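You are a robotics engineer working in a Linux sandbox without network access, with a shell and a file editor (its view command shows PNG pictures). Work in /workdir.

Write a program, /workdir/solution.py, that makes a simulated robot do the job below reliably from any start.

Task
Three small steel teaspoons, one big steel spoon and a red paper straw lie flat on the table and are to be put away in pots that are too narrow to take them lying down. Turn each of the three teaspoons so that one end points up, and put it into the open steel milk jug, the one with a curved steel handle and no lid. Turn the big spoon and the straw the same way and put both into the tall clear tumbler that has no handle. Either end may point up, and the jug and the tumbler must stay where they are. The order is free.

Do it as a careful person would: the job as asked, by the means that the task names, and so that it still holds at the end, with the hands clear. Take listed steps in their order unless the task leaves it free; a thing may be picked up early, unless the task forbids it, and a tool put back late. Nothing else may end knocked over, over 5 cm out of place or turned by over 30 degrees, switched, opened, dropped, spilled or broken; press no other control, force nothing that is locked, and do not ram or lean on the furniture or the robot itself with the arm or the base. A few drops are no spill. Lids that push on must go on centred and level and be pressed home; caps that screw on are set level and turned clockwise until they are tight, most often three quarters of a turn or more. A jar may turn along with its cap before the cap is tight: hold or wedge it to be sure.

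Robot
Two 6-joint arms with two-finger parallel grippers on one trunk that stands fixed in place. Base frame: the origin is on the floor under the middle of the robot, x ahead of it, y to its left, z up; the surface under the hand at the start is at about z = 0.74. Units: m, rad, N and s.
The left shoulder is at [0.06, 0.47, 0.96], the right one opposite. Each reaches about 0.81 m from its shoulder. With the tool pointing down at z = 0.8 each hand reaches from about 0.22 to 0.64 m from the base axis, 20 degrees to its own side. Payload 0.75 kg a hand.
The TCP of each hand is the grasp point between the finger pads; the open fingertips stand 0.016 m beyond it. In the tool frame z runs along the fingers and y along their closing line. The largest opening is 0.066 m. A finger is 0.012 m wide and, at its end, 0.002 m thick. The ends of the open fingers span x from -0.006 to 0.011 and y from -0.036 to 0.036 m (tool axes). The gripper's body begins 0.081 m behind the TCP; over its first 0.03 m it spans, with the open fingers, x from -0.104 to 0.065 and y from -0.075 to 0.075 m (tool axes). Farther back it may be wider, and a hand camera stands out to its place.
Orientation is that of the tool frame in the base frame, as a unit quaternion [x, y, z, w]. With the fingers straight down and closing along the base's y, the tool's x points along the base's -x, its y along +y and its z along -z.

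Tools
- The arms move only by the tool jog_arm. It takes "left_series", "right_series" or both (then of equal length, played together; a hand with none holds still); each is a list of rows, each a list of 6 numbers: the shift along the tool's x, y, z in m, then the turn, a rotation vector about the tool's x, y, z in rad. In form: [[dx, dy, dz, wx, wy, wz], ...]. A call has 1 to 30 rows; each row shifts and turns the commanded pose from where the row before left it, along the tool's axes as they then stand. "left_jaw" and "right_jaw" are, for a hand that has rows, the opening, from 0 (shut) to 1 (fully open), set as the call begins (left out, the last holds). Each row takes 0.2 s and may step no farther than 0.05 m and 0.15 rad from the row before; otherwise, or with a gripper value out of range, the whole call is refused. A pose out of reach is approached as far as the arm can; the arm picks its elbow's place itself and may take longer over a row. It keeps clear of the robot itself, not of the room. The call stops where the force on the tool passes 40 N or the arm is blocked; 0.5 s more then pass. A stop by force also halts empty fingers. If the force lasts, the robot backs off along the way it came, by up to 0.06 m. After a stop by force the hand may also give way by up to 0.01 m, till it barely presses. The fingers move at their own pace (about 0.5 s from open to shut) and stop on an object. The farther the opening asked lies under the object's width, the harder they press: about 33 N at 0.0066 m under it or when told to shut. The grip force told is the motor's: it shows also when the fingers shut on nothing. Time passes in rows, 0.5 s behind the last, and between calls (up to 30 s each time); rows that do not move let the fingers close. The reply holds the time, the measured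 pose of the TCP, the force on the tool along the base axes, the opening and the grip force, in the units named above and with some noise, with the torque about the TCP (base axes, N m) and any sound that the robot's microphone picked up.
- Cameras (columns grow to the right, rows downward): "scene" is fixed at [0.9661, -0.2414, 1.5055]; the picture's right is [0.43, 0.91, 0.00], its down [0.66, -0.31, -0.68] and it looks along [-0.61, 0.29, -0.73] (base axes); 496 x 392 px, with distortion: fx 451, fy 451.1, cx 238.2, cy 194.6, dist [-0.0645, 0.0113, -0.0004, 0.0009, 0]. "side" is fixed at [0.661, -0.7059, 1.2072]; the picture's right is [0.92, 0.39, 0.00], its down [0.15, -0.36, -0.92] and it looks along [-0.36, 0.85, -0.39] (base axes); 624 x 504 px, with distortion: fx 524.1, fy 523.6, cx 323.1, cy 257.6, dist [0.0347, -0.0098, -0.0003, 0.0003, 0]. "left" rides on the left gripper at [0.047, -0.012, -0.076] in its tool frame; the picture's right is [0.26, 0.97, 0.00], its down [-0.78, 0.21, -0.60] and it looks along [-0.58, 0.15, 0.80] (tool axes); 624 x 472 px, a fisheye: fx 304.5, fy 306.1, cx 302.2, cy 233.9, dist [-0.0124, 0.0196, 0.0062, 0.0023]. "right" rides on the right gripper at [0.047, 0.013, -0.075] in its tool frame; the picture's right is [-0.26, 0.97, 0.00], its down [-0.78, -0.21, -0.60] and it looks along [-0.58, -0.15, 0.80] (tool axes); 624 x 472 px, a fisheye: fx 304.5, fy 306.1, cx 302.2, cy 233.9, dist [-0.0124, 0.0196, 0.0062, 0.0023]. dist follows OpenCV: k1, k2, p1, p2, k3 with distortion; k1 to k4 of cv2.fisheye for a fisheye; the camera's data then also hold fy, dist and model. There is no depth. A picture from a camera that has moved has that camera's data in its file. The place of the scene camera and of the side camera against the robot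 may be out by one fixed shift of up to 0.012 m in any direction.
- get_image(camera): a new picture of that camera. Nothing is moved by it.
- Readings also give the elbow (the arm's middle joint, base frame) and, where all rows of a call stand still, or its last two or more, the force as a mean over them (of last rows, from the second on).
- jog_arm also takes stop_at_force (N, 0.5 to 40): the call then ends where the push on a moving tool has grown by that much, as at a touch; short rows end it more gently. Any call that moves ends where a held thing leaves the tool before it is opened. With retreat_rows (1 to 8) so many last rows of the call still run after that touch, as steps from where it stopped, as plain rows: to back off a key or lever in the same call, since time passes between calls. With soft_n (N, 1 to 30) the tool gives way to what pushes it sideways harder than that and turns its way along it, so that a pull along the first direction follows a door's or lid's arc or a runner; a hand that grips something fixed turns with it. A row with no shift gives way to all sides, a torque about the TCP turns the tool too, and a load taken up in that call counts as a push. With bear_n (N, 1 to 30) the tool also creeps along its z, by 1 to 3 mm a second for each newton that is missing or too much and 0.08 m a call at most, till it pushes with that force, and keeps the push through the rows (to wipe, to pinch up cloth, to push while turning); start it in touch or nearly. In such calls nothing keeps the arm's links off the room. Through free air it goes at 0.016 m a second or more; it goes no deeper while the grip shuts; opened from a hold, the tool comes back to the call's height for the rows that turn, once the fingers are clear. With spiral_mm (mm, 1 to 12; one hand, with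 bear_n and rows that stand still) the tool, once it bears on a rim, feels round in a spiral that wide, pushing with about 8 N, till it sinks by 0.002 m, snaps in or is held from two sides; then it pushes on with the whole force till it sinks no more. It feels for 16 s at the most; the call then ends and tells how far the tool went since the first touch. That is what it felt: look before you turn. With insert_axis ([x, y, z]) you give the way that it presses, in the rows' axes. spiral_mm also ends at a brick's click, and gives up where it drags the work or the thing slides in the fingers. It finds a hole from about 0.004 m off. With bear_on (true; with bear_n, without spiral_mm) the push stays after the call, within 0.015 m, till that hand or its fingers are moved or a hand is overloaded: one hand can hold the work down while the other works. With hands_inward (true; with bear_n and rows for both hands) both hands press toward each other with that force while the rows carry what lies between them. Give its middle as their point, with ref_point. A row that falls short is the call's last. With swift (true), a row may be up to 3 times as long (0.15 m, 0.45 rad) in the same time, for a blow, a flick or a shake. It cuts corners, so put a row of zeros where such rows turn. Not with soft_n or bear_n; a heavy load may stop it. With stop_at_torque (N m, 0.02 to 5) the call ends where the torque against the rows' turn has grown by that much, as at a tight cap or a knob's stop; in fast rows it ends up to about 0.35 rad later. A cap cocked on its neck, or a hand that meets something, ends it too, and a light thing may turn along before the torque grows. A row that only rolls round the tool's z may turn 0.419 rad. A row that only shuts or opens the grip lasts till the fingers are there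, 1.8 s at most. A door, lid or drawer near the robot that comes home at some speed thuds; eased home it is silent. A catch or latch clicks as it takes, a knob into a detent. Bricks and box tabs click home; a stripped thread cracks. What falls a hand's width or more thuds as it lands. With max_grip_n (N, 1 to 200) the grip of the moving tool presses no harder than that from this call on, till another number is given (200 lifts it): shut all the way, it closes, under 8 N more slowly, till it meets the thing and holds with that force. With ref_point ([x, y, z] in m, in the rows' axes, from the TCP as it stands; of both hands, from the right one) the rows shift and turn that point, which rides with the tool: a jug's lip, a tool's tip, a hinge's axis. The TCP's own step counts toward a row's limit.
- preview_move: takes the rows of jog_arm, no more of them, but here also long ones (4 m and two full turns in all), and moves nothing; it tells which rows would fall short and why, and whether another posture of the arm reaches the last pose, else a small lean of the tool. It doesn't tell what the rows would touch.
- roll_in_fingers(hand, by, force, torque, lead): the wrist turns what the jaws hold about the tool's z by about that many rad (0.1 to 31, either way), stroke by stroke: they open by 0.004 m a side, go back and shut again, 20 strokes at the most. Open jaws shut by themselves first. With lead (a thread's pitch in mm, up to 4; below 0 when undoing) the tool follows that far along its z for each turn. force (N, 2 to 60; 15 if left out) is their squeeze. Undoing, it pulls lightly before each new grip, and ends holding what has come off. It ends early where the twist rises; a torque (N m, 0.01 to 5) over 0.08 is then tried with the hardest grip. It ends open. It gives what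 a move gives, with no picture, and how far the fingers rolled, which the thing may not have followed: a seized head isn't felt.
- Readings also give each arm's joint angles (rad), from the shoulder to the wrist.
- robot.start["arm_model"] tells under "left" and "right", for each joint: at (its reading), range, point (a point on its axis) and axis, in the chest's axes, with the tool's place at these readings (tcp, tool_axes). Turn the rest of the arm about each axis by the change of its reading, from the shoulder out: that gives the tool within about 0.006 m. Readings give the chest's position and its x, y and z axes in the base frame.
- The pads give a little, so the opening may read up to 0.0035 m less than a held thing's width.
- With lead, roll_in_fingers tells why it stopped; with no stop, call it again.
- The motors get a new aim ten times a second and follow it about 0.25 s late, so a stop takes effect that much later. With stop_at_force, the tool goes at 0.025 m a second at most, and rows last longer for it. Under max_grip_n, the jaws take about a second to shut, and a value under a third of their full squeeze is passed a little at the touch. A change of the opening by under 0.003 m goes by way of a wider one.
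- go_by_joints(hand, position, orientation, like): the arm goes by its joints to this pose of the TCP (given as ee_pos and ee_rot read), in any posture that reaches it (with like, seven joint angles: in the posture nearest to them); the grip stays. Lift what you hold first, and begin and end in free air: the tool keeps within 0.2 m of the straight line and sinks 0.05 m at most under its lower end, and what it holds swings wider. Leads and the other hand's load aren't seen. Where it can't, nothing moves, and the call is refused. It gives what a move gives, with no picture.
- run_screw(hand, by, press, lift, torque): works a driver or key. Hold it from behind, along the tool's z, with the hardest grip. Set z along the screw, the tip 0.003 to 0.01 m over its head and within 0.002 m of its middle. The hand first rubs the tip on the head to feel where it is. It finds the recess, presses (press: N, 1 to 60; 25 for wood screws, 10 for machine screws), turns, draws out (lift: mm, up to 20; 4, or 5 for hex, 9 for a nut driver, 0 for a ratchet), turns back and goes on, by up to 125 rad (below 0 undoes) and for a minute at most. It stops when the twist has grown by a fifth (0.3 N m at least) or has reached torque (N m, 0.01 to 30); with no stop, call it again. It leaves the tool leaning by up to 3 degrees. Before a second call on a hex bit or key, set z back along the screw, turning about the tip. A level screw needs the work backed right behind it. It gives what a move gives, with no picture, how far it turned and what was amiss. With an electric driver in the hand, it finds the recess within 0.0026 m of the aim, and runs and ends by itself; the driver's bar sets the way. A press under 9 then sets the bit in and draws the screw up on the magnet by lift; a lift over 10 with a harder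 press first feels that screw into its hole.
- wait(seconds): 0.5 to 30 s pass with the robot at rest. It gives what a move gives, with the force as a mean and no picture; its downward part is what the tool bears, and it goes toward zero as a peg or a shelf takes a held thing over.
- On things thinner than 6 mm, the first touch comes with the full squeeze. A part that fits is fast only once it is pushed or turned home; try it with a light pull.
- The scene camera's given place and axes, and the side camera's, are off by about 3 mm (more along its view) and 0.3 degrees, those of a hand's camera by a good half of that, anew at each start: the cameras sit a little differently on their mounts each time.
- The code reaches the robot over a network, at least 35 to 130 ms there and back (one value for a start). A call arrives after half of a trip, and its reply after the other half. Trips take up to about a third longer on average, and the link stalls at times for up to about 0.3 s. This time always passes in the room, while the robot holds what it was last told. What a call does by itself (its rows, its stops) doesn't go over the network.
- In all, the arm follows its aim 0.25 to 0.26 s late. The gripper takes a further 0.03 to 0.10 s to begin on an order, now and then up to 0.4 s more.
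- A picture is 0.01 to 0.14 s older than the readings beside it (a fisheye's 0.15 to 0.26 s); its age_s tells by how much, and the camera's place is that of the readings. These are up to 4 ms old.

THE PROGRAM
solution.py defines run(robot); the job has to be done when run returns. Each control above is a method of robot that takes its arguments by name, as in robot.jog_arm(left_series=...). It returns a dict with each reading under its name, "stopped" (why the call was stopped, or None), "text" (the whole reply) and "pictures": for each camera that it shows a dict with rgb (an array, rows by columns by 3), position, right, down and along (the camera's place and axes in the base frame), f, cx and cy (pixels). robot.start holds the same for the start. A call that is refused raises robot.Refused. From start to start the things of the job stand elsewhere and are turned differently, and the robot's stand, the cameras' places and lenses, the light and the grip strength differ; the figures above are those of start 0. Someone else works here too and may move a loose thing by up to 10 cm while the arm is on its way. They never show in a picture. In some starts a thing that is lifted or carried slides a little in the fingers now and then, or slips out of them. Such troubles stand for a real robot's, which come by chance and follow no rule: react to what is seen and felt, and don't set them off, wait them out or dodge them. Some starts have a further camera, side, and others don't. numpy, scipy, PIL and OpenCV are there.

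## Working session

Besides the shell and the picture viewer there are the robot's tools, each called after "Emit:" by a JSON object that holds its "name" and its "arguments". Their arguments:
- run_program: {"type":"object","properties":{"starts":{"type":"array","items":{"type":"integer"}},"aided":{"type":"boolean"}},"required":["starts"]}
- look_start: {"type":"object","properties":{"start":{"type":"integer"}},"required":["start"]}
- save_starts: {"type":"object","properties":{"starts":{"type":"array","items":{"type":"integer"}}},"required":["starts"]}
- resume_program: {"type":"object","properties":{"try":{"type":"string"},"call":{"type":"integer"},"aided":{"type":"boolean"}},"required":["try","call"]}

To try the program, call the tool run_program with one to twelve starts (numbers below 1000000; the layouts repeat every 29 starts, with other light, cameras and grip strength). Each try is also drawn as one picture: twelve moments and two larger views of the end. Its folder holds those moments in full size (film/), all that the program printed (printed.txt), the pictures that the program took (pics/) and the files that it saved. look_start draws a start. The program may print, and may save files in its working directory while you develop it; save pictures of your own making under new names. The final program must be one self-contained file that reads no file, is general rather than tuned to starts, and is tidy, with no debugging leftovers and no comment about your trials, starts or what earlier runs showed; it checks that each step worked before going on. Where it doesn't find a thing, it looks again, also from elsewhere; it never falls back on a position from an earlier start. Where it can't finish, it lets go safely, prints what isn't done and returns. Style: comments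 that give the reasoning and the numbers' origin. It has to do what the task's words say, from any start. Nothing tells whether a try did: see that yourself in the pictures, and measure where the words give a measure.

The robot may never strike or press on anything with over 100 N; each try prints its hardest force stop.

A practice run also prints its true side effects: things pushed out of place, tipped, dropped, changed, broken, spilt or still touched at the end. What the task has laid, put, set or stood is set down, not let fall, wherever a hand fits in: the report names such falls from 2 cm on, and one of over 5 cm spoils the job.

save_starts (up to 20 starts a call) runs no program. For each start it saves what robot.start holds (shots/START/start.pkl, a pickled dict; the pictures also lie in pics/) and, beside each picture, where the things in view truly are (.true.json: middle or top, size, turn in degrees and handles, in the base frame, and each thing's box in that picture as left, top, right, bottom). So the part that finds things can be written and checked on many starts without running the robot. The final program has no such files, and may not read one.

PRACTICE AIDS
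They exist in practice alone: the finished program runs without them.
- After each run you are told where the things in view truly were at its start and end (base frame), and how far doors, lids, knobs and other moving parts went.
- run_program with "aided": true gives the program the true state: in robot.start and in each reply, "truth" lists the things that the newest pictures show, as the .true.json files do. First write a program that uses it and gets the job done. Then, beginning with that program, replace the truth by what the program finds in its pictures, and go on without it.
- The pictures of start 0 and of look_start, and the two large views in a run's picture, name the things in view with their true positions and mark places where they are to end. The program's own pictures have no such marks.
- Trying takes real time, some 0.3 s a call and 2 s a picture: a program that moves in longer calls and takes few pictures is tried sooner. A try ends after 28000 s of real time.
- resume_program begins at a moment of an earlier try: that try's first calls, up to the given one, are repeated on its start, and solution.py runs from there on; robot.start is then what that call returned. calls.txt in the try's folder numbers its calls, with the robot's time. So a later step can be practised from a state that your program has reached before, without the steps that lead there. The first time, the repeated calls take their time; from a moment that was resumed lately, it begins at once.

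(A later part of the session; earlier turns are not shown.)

Emit:
{"name": "run_program", "arguments": {"starts": [561,567,568,569,570,571,572,573,574,575], "aided": false}}

```text
start 561: the program ran to its end; ended at 541 s after 278 calls; force stops 0; side effects: none; picture: runs/020_start561/film.png
truly, at the start (base frame, m): teaspoon middle [0.37, -0.021, 0.747], turned -9.0 degrees; steel milk jug middle [0.52, -0.016, 0.795], turned 2.0 degrees; teaspoon middle [0.399, 0.08, 0.747], turned 12.0 degrees; teaspoon middle [0.388, 0.222, 0.747], turned 97.0 degrees; dessert spoon middle [0.342, -0.11, 0.749], turned 162.0 degrees; tall tumbler middle [0.661, -0.055, 0.798], turned -36.0 degrees; paper straw middle [0.476, -0.302, 0.743], turned 93.0 degrees; frother switch middle [0.525, -0.41, 0.769], slid to 0.0 (shut 0.0, open 0.008); battery milk frother middle [0.525, -0.399, 0.753], turned -90.0 degrees
truly, at the end (base frame, m): teaspoon middle [0.506, -0.025, 0.81], turned 106.0 degrees; steel milk jug middle [0.52, -0.016, 0.795], turned 2.0 degrees; teaspoon middle [0.509, -0.033, 0.812], turned 97.0 degrees; teaspoon middle [0.5, -0.032, 0.811], turned 103.0 degrees; dessert spoon middle [0.664, -0.035, 0.832], turned -106.0 degrees; tall tumbler middle [0.661, -0.055, 0.798], turned -36.0 degrees; paper straw middle [0.674, -0.034, 0.838], turned 27.0 degrees; frother switch middle [0.525, -0.41, 0.769], slid to 0.0 (shut 0.0, open 0.008); battery milk frother middle [0.525, -0.399, 0.753], turned -90.0 degrees; frother whisk middle [0.525, -0.53, 0.753], turned to -0.0 degrees (shut 0.0, open 360.0)
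truly, parts that move: frother switch slides from 0 (shut) to 8 (open) mm: 0 at the start, 0 to 0 on the way, 0 at the end; frother whisk turns from 0 (shut) to 360 (open) degrees: -0 at the start, -0 to -0 on the way, -0 at the end; moka pot lid turns from 0 (shut) to 112 (open) degrees: -0 at the start, -0 to -0 on the way, -0 at the end; hot plate dial turns from -170 (shut) to 0 (open) degrees: -170 at the start, -170 to -170 on the way, -170 at the end
the fingers missed the teaspoon
All five things are put away.

start 567: the program ran to its end; ended at 539 s after 276 calls; force stops 0; side effects: none; picture: runs/020_start567/film.png
truly, at the start (base frame, m): teaspoon middle [0.349, -0.045, 0.747], turned -2.0 degrees; steel milk jug middle [0.561, 0.083, 0.796], turned 102.0 degrees; teaspoon middle [0.311, 0.065, 0.747], turned 1.0 degrees; teaspoon middle [0.248, 0.211, 0.747], turned -72.0 degrees; dessert spoon middle [0.325, -0.134, 0.749], turned -161.0 degrees; tall tumbler middle [0.56, -0.108, 0.798], turned -123.0 degrees; paper straw middle [0.356, -0.266, 0.743], turned 164.0 degrees; coffee funnel basket middle [0.692, 0.254, 0.8], turned -33.0 degrees; jar lid middle [0.681, 0.358, 0.863], turned 8.0 degrees
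truly, at the end (base frame, m): teaspoon middle [0.572, 0.046, 0.811], turned 94.0 degrees; steel milk jug middle [0.561, 0.082, 0.796], turned 102.0 degrees; teaspoon middle [0.573, 0.059, 0.809], turned 117.0 degrees; teaspoon middle [0.572, 0.051, 0.811], turned 110.0 degrees; dessert spoon middle [0.581, -0.107, 0.832], turned -176.0 degrees; tall tumbler middle [0.56, -0.108, 0.798], turned -123.0 degrees; paper straw middle [0.562, -0.131, 0.837], turned 76.0 degrees; frother switch middle [0.475, -0.41, 0.769], slid to 0.0 (shut 0.0, open 0.008); battery milk frother middle [0.475, -0.399, 0.753], turned -90.0 degrees; frother whisk middle [0.475, -0.53, 0.753], turned to -0.0 degrees (shut 0.0, open 360.0); jar lid middle [0.681, 0.358, 0.863], turned 8.0 degrees
truly, parts that move: frother switch slides from 0 (shut) to 8 (open) mm: 0 at the start, 0 to 0 on the way, 0 at the end; frother whisk turns from 0 (shut) to 360 (open) degrees: -0 at the start, -0 to -0 on the way, -0 at the end; moka pot lid turns from 0 (shut) to 112 (open) degrees: -0 at the start, -0 to -0 on the way, -0 at the end; hot plate dial turns from -170 (shut) to 0 (open) degrees: -170 at the start, -170 to -170 on the way, -170 at the end
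the fingers missed the teaspoon
All five things are put away.

start 568: the program ran to its end; ended at 632 s after 319 calls; force stops 0; side effects: none; picture: runs/020_start568/film.png
truly, at the start (base frame, m): teaspoon middle [0.32, -0.04, 0.747], turned 0.0 degrees; steel milk jug middle [0.478, 0.03, 0.795], turned 0.0 degrees; teaspoon middle [0.31, 0.05, 0.747], turned 0.0 degrees; teaspoon middle [0.303, 0.107, 0.747], turned 2.0 degrees; dessert spoon middle [0.287, -0.095, 0.749], turned 1.0 degrees; tall tumbler middle [0.562, -0.131, 0.798], turned 133.0 degrees; paper straw middle [0.377, -0.221, 0.743], turned -21.0 degrees; frother switch middle [0.475, -0.41, 0.769], slid to 0.0 (shut 0.0, open 0.008); battery milk frother middle [0.475, -0.399, 0.753], turned -90.0 degrees
truly, at the end (base frame, m): teaspoon middle [0.465, 0.025, 0.809], turned 144.0 degrees; steel milk jug middle [0.478, 0.03, 0.795], turned 0.0 degrees; teaspoon middle [0.468, 0.016, 0.809], turned -170.0 degrees; teaspoon middle [0.476, 0.03, 0.811], turned 178.0 degrees; dessert spoon middle [0.582, -0.138, 0.831], turned 163.0 degrees; tall tumbler middle [0.562, -0.131, 0.798], turned 133.0 degrees; paper straw middle [0.583, -0.121, 0.837], turned 49.0 degrees; frother switch middle [0.475, -0.41, 0.769], slid to 0.0 (shut 0.0, open 0.008); battery milk frother middle [0.475, -0.399, 0.753], turned -90.0 degrees; frother whisk middle [0.475, -0.53, 0.753], turned to -0.0 degrees (shut 0.0, open 360.0); jar lid middle [0.681, 0.358, 0.863], turned 8.0 degrees
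truly, parts that move: frother switch slides from 0 (shut) to 8 (open) mm: 0 at the start, 0 to 0 on the way, 0 at the end; frother whisk turns from 0 (shut) to 360 (open) degrees: -0 at the start, -0 to -0 on the way, -0 at the end; moka pot lid turns from 0 (shut) to 112 (open) degrees: -0 at the start, -0 to -0 on the way, -0 at the end; hot plate dial turns from -170 (shut) to 0 (open) degrees: -170 at the start, -170 to -170 on the way, -170 at the end
the fingers missed the teaspoon
the teaspoon isn't where it was
All five things are put away.

start 569: the program ran to its end; ended at 527 s after 279 calls; force stops 0; side effects: none; picture: runs/020_start569/film.png
truly, at the start (base frame, m): teaspoon middle [0.387, -0.077, 0.747], turned -154.0 degrees; steel milk jug middle [0.517, 0.074, 0.795], turned 68.0 degrees; teaspoon middle [0.324, 0.053, 0.747], turned 141.0 degrees; teaspoon middle [0.285, 0.166, 0.747], turned -4.0 degrees; dessert spoon middle [0.37, -0.219, 0.749], turned -133.0 degrees; tall tumbler middle [0.601, -0.123, 0.798], turned 81.0 degrees; paper straw middle [0.266, -0.287, 0.743], turned 94.0 degrees
truly, at the end (base frame, m): teaspoon middle [0.521, 0.069, 0.811], turned -122.0 degrees; steel milk jug middle [0.517, 0.074, 0.795], turned 68.0 degrees; teaspoon middle [0.509, 0.058, 0.805], turned 127.0 degrees; teaspoon middle [0.516, 0.054, 0.807], turned -170.0 degrees; dessert spoon middle [0.605, -0.103, 0.831], turned -103.0 degrees; tall tumbler middle [0.601, -0.123, 0.798], turned 81.0 degrees; paper straw middle [0.613, -0.1, 0.839], turned -155.0 degrees; frother switch middle [0.525, -0.41, 0.769], slid to 0.0 (shut 0.0, open 0.008); battery milk frother middle [0.525, -0.399, 0.753], turned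 -90.0 degrees; frother whisk middle [0.525, -0.53, 0.753], turned to -0.0 degrees (shut 0.0, open 360.0)
truly, parts that move: frother switch slides from 0 (shut) to 8 (open) mm: 0 at the start, 0 to 0 on the way, 0 at the end; frother whisk turns from 0 (shut) to 360 (open) degrees: -0 at the start, -0 to -0 on the way, -0 at the end; moka pot lid turns from 0 (shut) to 112 (open) degrees: -0 at the start, -0 to -0 on the way, -0 at the end
All five things are put away.

start 570: the program ran to its end; ended at 657 s after 334 calls; force stops 0; side effects: none; picture: runs/020_start570/film.png
truly, at the start (base frame, m): teaspoon middle [0.461, -0.119, 0.747], turned -9.0 degrees; steel milk jug middle [0.578, -0.02, 0.795], turned 0.0 degrees; teaspoon middle [0.439, -0.003, 0.747], turned 123.0 degrees; teaspoon middle [0.421, 0.227, 0.747], turned 90.0 degrees; dessert spoon middle [0.453, -0.199, 0.749], turned -12.0 degrees; tall tumbler middle [0.63, -0.132, 0.798], turned 177.0 degrees; paper straw middle [0.315, -0.315, 0.743], turned 99.0 degrees
truly, at the end (base frame, m): teaspoon middle [0.57, -0.006, 0.811], turned -104.0 degrees; steel milk jug middle [0.578, -0.02, 0.795], turned 0.0 degrees; teaspoon middle [0.576, -0.007, 0.812], turned -123.0 degrees; teaspoon middle [0.57, -0.021, 0.809], turned -172.0 degrees; dessert spoon middle [0.64, -0.114, 0.832], turned -120.0 degrees; tall tumbler middle [0.63, -0.132, 0.798], turned 177.0 degrees; paper straw middle [0.65, -0.143, 0.837], turned -48.0 degrees; frother switch middle [0.575, -0.46, 0.769], slid to 0.0 (shut 0.0, open 0.008); battery milk frother middle [0.575, -0.449, 0.753], turned -90.0 degrees
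truly, parts that move: frother switch slides from 0 (shut) to 8 (open) mm: 0 at the start, 0 to 0 on the way, 0 at the end; frother whisk turns from 0 (shut) to 360 (open) degrees: -0 at the start, -0 to -0 on the way, -0 at the end; moka pot lid turns from 0 (shut) to 112 (open) degrees: -0 at the start, -0 to -0 on the way, -0 at the end
the straw isn't where it was
All five things are put away.

start 571: the program ran to its end; ended at 538 s after 282 calls; force stops 0; side effects: none; picture: runs/020_start571/film.png
truly, at the start (base frame, m): teaspoon middle [0.354, -0.007, 0.747], turned 155.0 degrees; steel milk jug middle [0.57, 0.082, 0.795], turned 89.0 degrees; teaspoon middle [0.352, 0.083, 0.747], turned 169.0 degrees; teaspoon middle [0.328, 0.183, 0.747], turned 151.0 degrees; dessert spoon middle [0.332, -0.117, 0.749], turned 12.0 degrees; tall tumbler middle [0.656, -0.05, 0.798], turned -19.0 degrees; paper straw middle [0.32, -0.262, 0.743], turned -35.0 degrees; frother switch middle [0.525, -0.36, 0.769], slid to 0.0 (shut 0.0, open 0.008); battery milk frother middle [0.525, -0.349, 0.753], turned -90.0 degrees
truly, at the end (base frame, m): teaspoon middle [0.572, 0.063, 0.804], turned 100.0 degrees; steel milk jug middle [0.57, 0.082, 0.795], turned 89.0 degrees; teaspoon middle [0.566, 0.047, 0.809], turned 92.0 degrees; teaspoon middle [0.569, 0.043, 0.81], turned 92.0 degrees; dessert spoon middle [0.665, -0.032, 0.831], turned -114.0 degrees; tall tumbler middle [0.656, -0.05, 0.798], turned -19.0 degrees; paper straw middle [0.678, -0.053, 0.837], turned -28.0 degrees; frother switch middle [0.525, -0.36, 0.769], slid to 0.0 (shut 0.0, open 0.008); battery milk frother middle [0.525, -0.349, 0.753], turned -90.0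 degrees; frother whisk middle [0.525, -0.48, 0.753], turned to -0.0 degrees (shut 0.0, open 360.0)
truly, parts that move: frother switch slides from 0 (shut) to 8 (open) mm: 0 at the start, 0 to 0 on the way, 0 at the end; frother whisk turns from 0 (shut) to 360 (open) degrees: -0 at the start, -0 to -0 on the way, -0 at the end; moka pot lid turns from 0 (shut) to 112 (open) degrees: -0 at the start, -0 to -0 on the way, -0 at the end
All five things are put away.

start 572: the program ran to its end; ended at 487 s after 260 calls; force stops 0; side effects: none; picture: runs/020_start572/film.png
truly, at the start (base frame, m): teaspoon middle [0.299, 0.063, 0.747], turned -15.0 degrees; steel milk jug middle [0.549, 0.116, 0.796], turned -105.0 degrees; teaspoon middle [0.334, 0.187, 0.747], turned 54.0 degrees; teaspoon middle [0.324, 0.312, 0.747], turned 10.0 degrees; dessert spoon middle [0.284, -0.008, 0.749], turned -4.0 degrees; tall tumbler middle [0.522, -0.028, 0.798], turned 172.0 degrees; paper straw middle [0.389, -0.209, 0.743], turned -113.0 degrees; coffee funnel basket middle [0.692, 0.354, 0.8], turned -33.0 degrees; jar lid middle [0.681, 0.458, 0.863], turned 8.0 degrees; wooden grounds cup middle [0.687, 0.351, 0.778], turned -70.0 degrees
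truly, at the end (base frame, m): teaspoon middle [0.561, 0.135, 0.807], turned 88.0 degrees; steel milk jug middle [0.549, 0.116, 0.796], turned -105.0 degrees; teaspoon middle [0.555, 0.122, 0.81], turned 105.0 degrees; teaspoon middle [0.561, 0.119, 0.812], turned 119.0 degrees; dessert spoon middle [0.519, -0.008, 0.832], turned -82.0 degrees; tall tumbler middle [0.522, -0.028, 0.798], turned 172.0 degrees; paper straw middle [0.543, -0.02, 0.837], turned 1.0 degrees; frother switch middle [0.475, -0.31, 0.769], slid to 0.0 (shut 0.0, open 0.008); frother whisk middle [0.475, -0.43, 0.753], turned to -0.0 degrees (shut 0.0, open 360.0); battery milk frother middle [0.475, -0.299, 0.753], turned -90.0 degrees
truly, parts that move: frother switch slides from 0 (shut) to 8 (open) mm: 0 at the start, 0 to 0 on the way, 0 at the end; frother whisk turns from 0 (shut) to 360 (open) degrees: -0 at the start, -0 to -0 on the way, -0 at the end; moka pot lid turns from 0 (shut) to 112 (open) degrees: -0 at the start, -0 to -0 on the way, -0 at the end; hot plate dial turns from -170 (shut) to 0 (open) degrees: -170 at the start, -170 to -170 on the way, -170 at the end
All five things are put away.

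start 573: the program ran to its end; ended at 553 s after 281 calls; force stops 0; side effects: none; picture: runs/020_start573/film.png
truly, at the start (base frame, m): teaspoon middle [0.401, 0.028, 0.747], turned 176.0 degrees; steel milk jug middle [0.576, 0.04, 0.795], turned -22.0 degrees; teaspoon middle [0.407, 0.125, 0.747], turned 162.0 degrees; teaspoon middle [0.421, 0.257, 0.747], turned -102.0 degrees; dessert spoon middle [0.347, -0.109, 0.749], turned -15.0 degrees; tall tumbler middle [0.508, -0.105, 0.798], turned 102.0 degrees; paper straw middle [0.314, -0.269, 0.743], turned 121.0 degrees; frother switch middle [0.525, -0.36, 0.769], slid to 0.0 (shut 0.0, open 0.008); battery milk frother middle [0.525, -0.349, 0.753], turned -90.0 degrees
truly, at the end (base frame, m): teaspoon middle [0.562, 0.034, 0.81], turned 79.0 degrees; steel milk jug middle [0.576, 0.04, 0.795], turned -22.0 degrees; teaspoon middle [0.57, 0.049, 0.807], turned 98.0 degrees; teaspoon middle [0.562, 0.043, 0.807], turned 112.0 degrees; dessert spoon middle [0.529, -0.106, 0.832], turned 176.0 degrees; tall tumbler middle [0.508, -0.105, 0.798], turned 102.0 degrees; paper straw middle [0.518, -0.128, 0.84], turned -33.0 degrees; frother switch middle [0.525, -0.36, 0.769], slid to 0.0 (shut 0.0, open 0.008); battery milk frother middle [0.525, -0.349, 0.753], turned -90.0 degrees; frother whisk middle [0.525, -0.48, 0.753], turned to -0.0 degrees (shut 0.0, open 360.0)
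truly, parts that move: frother switch slides from 0 (shut) to 8 (open) mm: 0 at the start, 0 to 0 on the way, 0 at the end; frother whisk turns from 0 (shut) to 360 (open) degrees: -0 at the start, -0 to -0 on the way, -0 at the end; moka pot lid turns from 0 (shut) to 112 (open) degrees: -0 at the start, -0 to -0 on the way, -0 at the end
All five things are put away.

start 574: the program ran to its end; ended at 527 s after 278 calls; force stops 0; side effects: none; picture: runs/020_start574/film.png
truly, at the start (base frame, m): teaspoon middle [0.32, 0.01, 0.747], turned 0.0 degrees; steel milk jug middle [0.478, 0.08, 0.795], turned 0.0 degrees; teaspoon middle [0.31, 0.1, 0.747], turned 0.0 degrees; teaspoon middle [0.265, 0.269, 0.747], turned -13.0 degrees; dessert spoon middle [0.307, -0.046, 0.749], turned 1.0 degrees; tall tumbler middle [0.441, -0.125, 0.798], turned 168.0 degrees; paper straw middle [0.307, -0.234, 0.743], turned 169.0 degrees; frother switch middle [0.475, -0.36, 0.769], slid to 0.0 (shut 0.0, open 0.008); battery milk frother middle [0.475, -0.349, 0.753], turned -90.0 degrees; espresso cup middle [0.63, -0.22, 0.768], turned -120.0 degrees
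truly, at the end (base frame, m): teaspoon middle [0.458, 0.077, 0.808], turned 104.0 degrees; steel milk jug middle [0.478, 0.08, 0.795], turned 0.0 degrees; teaspoon middle [0.452, 0.067, 0.81], turned 106.0 degrees; teaspoon middle [0.462, 0.063, 0.812], turned 99.0 degrees; dessert spoon middle [0.461, -0.128, 0.831], turned 176.0 degrees; tall tumbler middle [0.441, -0.125, 0.798], turned 168.0 degrees; paper straw middle [0.459, -0.11, 0.837], turned -118.0 degrees; frother switch middle [0.475, -0.36, 0.769], slid to 0.0 (shut 0.0, open 0.008); battery milk frother middle [0.475, -0.349, 0.753], turned -90.0 degrees; frother whisk middle [0.475, -0.48, 0.753], turned to -0.0 degrees (shut 0.0, open 360.0); jar lid middle [0.681, 0.408, 0.863], turned 8.0 degrees
truly, parts that move: frother switch slides from 0 (shut) to 8 (open) mm: 0 at the start, 0 to 0 on the way, 0 at the end; frother whisk turns from 0 (shut) to 360 (open) degrees: -0 at the start, -0 to -0 on the way, -0 at the end; moka pot lid turns from 0 (shut) to 112 (open) degrees: -0 at the start, -0 to -0 on the way, -0 at the end; hot plate dial turns from -170 (shut) to 0 (open) degrees: -170 at the start, -170 to -170 on the way, -170 at the end
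the fingers missed the teaspoon
All five things are put away.

start 575: the program ran to its end; ended at 644 s after 317 calls; force stops 0; side effects: none; picture: runs/020_start575/film.png
truly, at the start (base frame, m): teaspoon middle [0.32, -0.04, 0.747], turned 0.0 degrees; steel milk jug middle [0.486, 0.047, 0.795], turned -169.0 degrees; teaspoon middle [0.307, 0.04, 0.747], turned 36.0 degrees; teaspoon middle [0.332, 0.235, 0.747], turned -55.0 degrees; dessert spoon middle [0.293, -0.142, 0.749], turned -32.0 degrees; tall tumbler middle [0.545, -0.083, 0.798], turned -121.0 degrees; paper straw middle [0.459, -0.248, 0.743], turned 3.0 degrees; frother switch middle [0.475, -0.41, 0.769], slid to 0.0 (shut 0.0, open 0.008); battery milk frother middle [0.475, -0.399, 0.753], turned -90.0 degrees; espresso cup middle [0.63, -0.27, 0.768], turned -120.0 degrees
truly, at the end (base frame, m): teaspoon middle [0.506, 0.045, 0.81], turned 110.0 degrees; steel milk jug middle [0.486, 0.047, 0.795], turned -169.0 degrees; teaspoon middle [0.509, 0.038, 0.811], turned 107.0 degrees; teaspoon middle [0.509, 0.033, 0.812], turned 107.0 degrees; dessert spoon middle [0.561, -0.071, 0.831], turned -139.0 degrees; tall tumbler middle [0.545, -0.083, 0.798], turned -121.0 degrees; paper straw middle [0.557, -0.062, 0.838], turned -91.0 degrees; frother switch middle [0.475, -0.41, 0.769], slid to 0.0 (shut 0.0, open 0.008); battery milk frother middle [0.475, -0.399, 0.753], turned -90.0 degrees; frother whisk middle [0.475, -0.53, 0.753], turned to -0.0 degrees (shut 0.0, open 360.0); jar lid middle [0.681, 0.358, 0.863], turned 8.0 degrees
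truly, parts that move: frother switch slides from 0 (shut) to 8 (open) mm: 0 at the start, 0 to 0 on the way, 0 at the end; frother whisk turns from 0 (shut) to 360 (open) degrees: -0 at the start, -0 to -0 on the way, -0 at the end; moka pot lid turns from 0 (shut) to 112 (open) degrees: -0 at the start, -0 to -0 on the way, -0 at the end; hot plate dial turns from -170 (shut) to 0 (open) degrees: -170 at the start, -170 to -170 on the way, -170 at the end
the left arm stopped: stopped in row 9 (left hand): the held thing left the tool; the commanded pose is now the measured one
All five things are put away.
```

```bash
cd /workdir && python3 dev/endcrops.py 020 '{"561":[[0.502,-0.018],[0.661,-0.055]],"567":[[0.565,0.063],[0.56,-0.108]],"568":[[0.46,0.03],[0.562,-0.131]],"569":[[0.51,0.056],[0.601,-0.123]],"570":[[0.56,-0.02],[0.63,-0.132]],"571":[[0.57,0.063],[0.656,-0.05]],"572":[[0.554,0.135],[0.522,-0.028]],"573":[[0.558,0.047],[0.508,-0.105]],"574":[[0.46,0.08],[0.441,-0.125]],"575":[[0.505,0.05],[0.545,-0.083]]}' && python3 -c "
from PIL import Image
im=Image.open('dev/endcrops.png'); im.resize((im.width*3//4,im.height*3//4),Image.LANCZOS).save('dev/endcrops.png')"; cmp solution.py runs/020_start575/solution.py && echo "same file as tested"; grep -n -i -E "pickle|open\(|truth|aided|fixture|start [0-9]|trial|earlier run" solution.py; grep -n "^import\|^from\|print(" solution.py
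```

```text
same file as tested
14:from dataclasses import dataclass, field, replace
15:from itertools import combinations, islice, product
17:import cv2
18:import numpy as np
19:from scipy.spatial.transform import Rotation
1614:            print(setback)
1636:        print("Not done: " + "; ".join(self.undone()) if self.undone() else "All five things are put away.")
```

View /workdir/dev/endcrops.png

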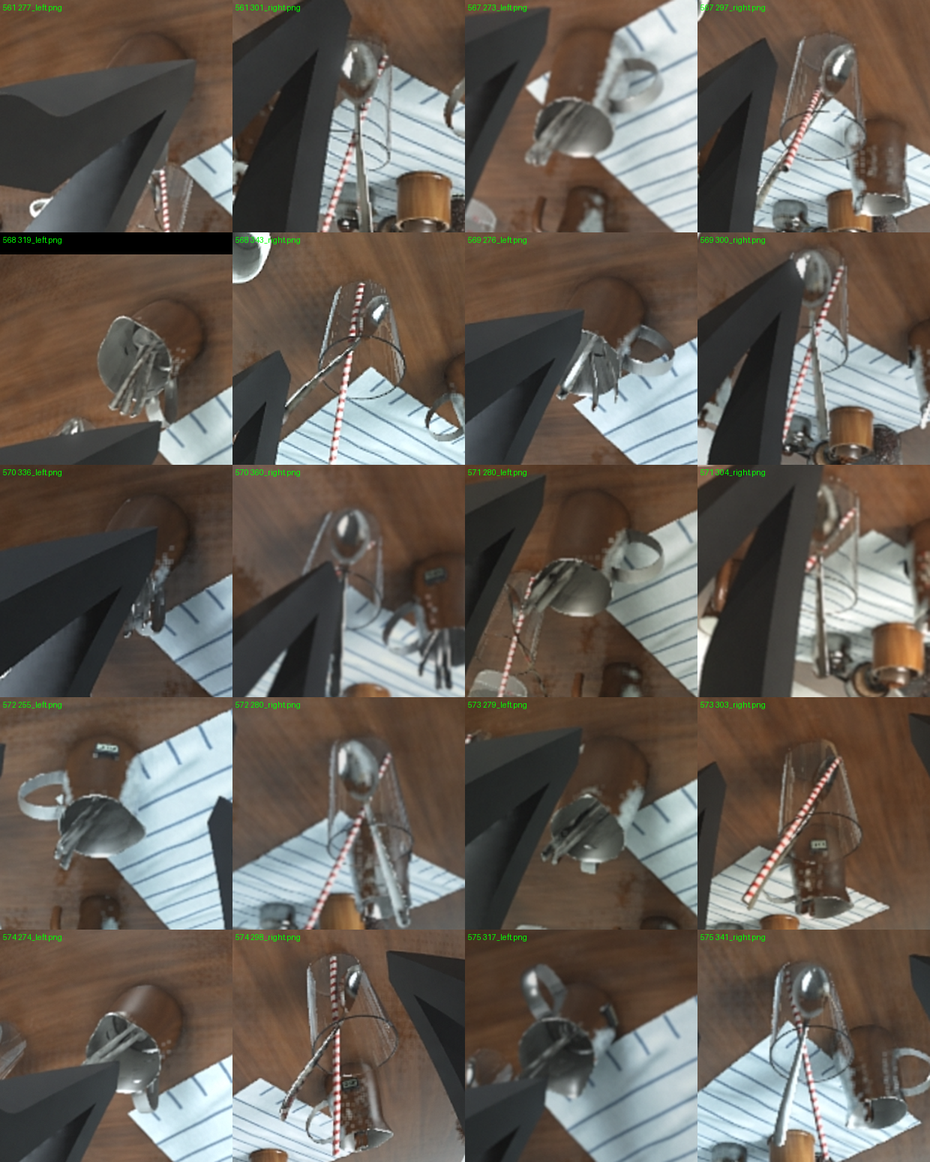

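```bash
cd /workdir && wc -l solution.py && python3 -c "import ast;ast.parse(open('solution.py').read());print('parses')" && grep -nE "open\(|truth|pickle|imwrite|np\.save|np\.load" solution.py; ls -la --time-style=full-iso solution.py; ls -d */ | head -30
```

```text
1640 solution.py
parses
-rw-r--r-- 1 agent agent 84586 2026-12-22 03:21:13.034196068 +0000 solution.py
dev/
pics/
runs/
shots/
src/
start0/
v/
```

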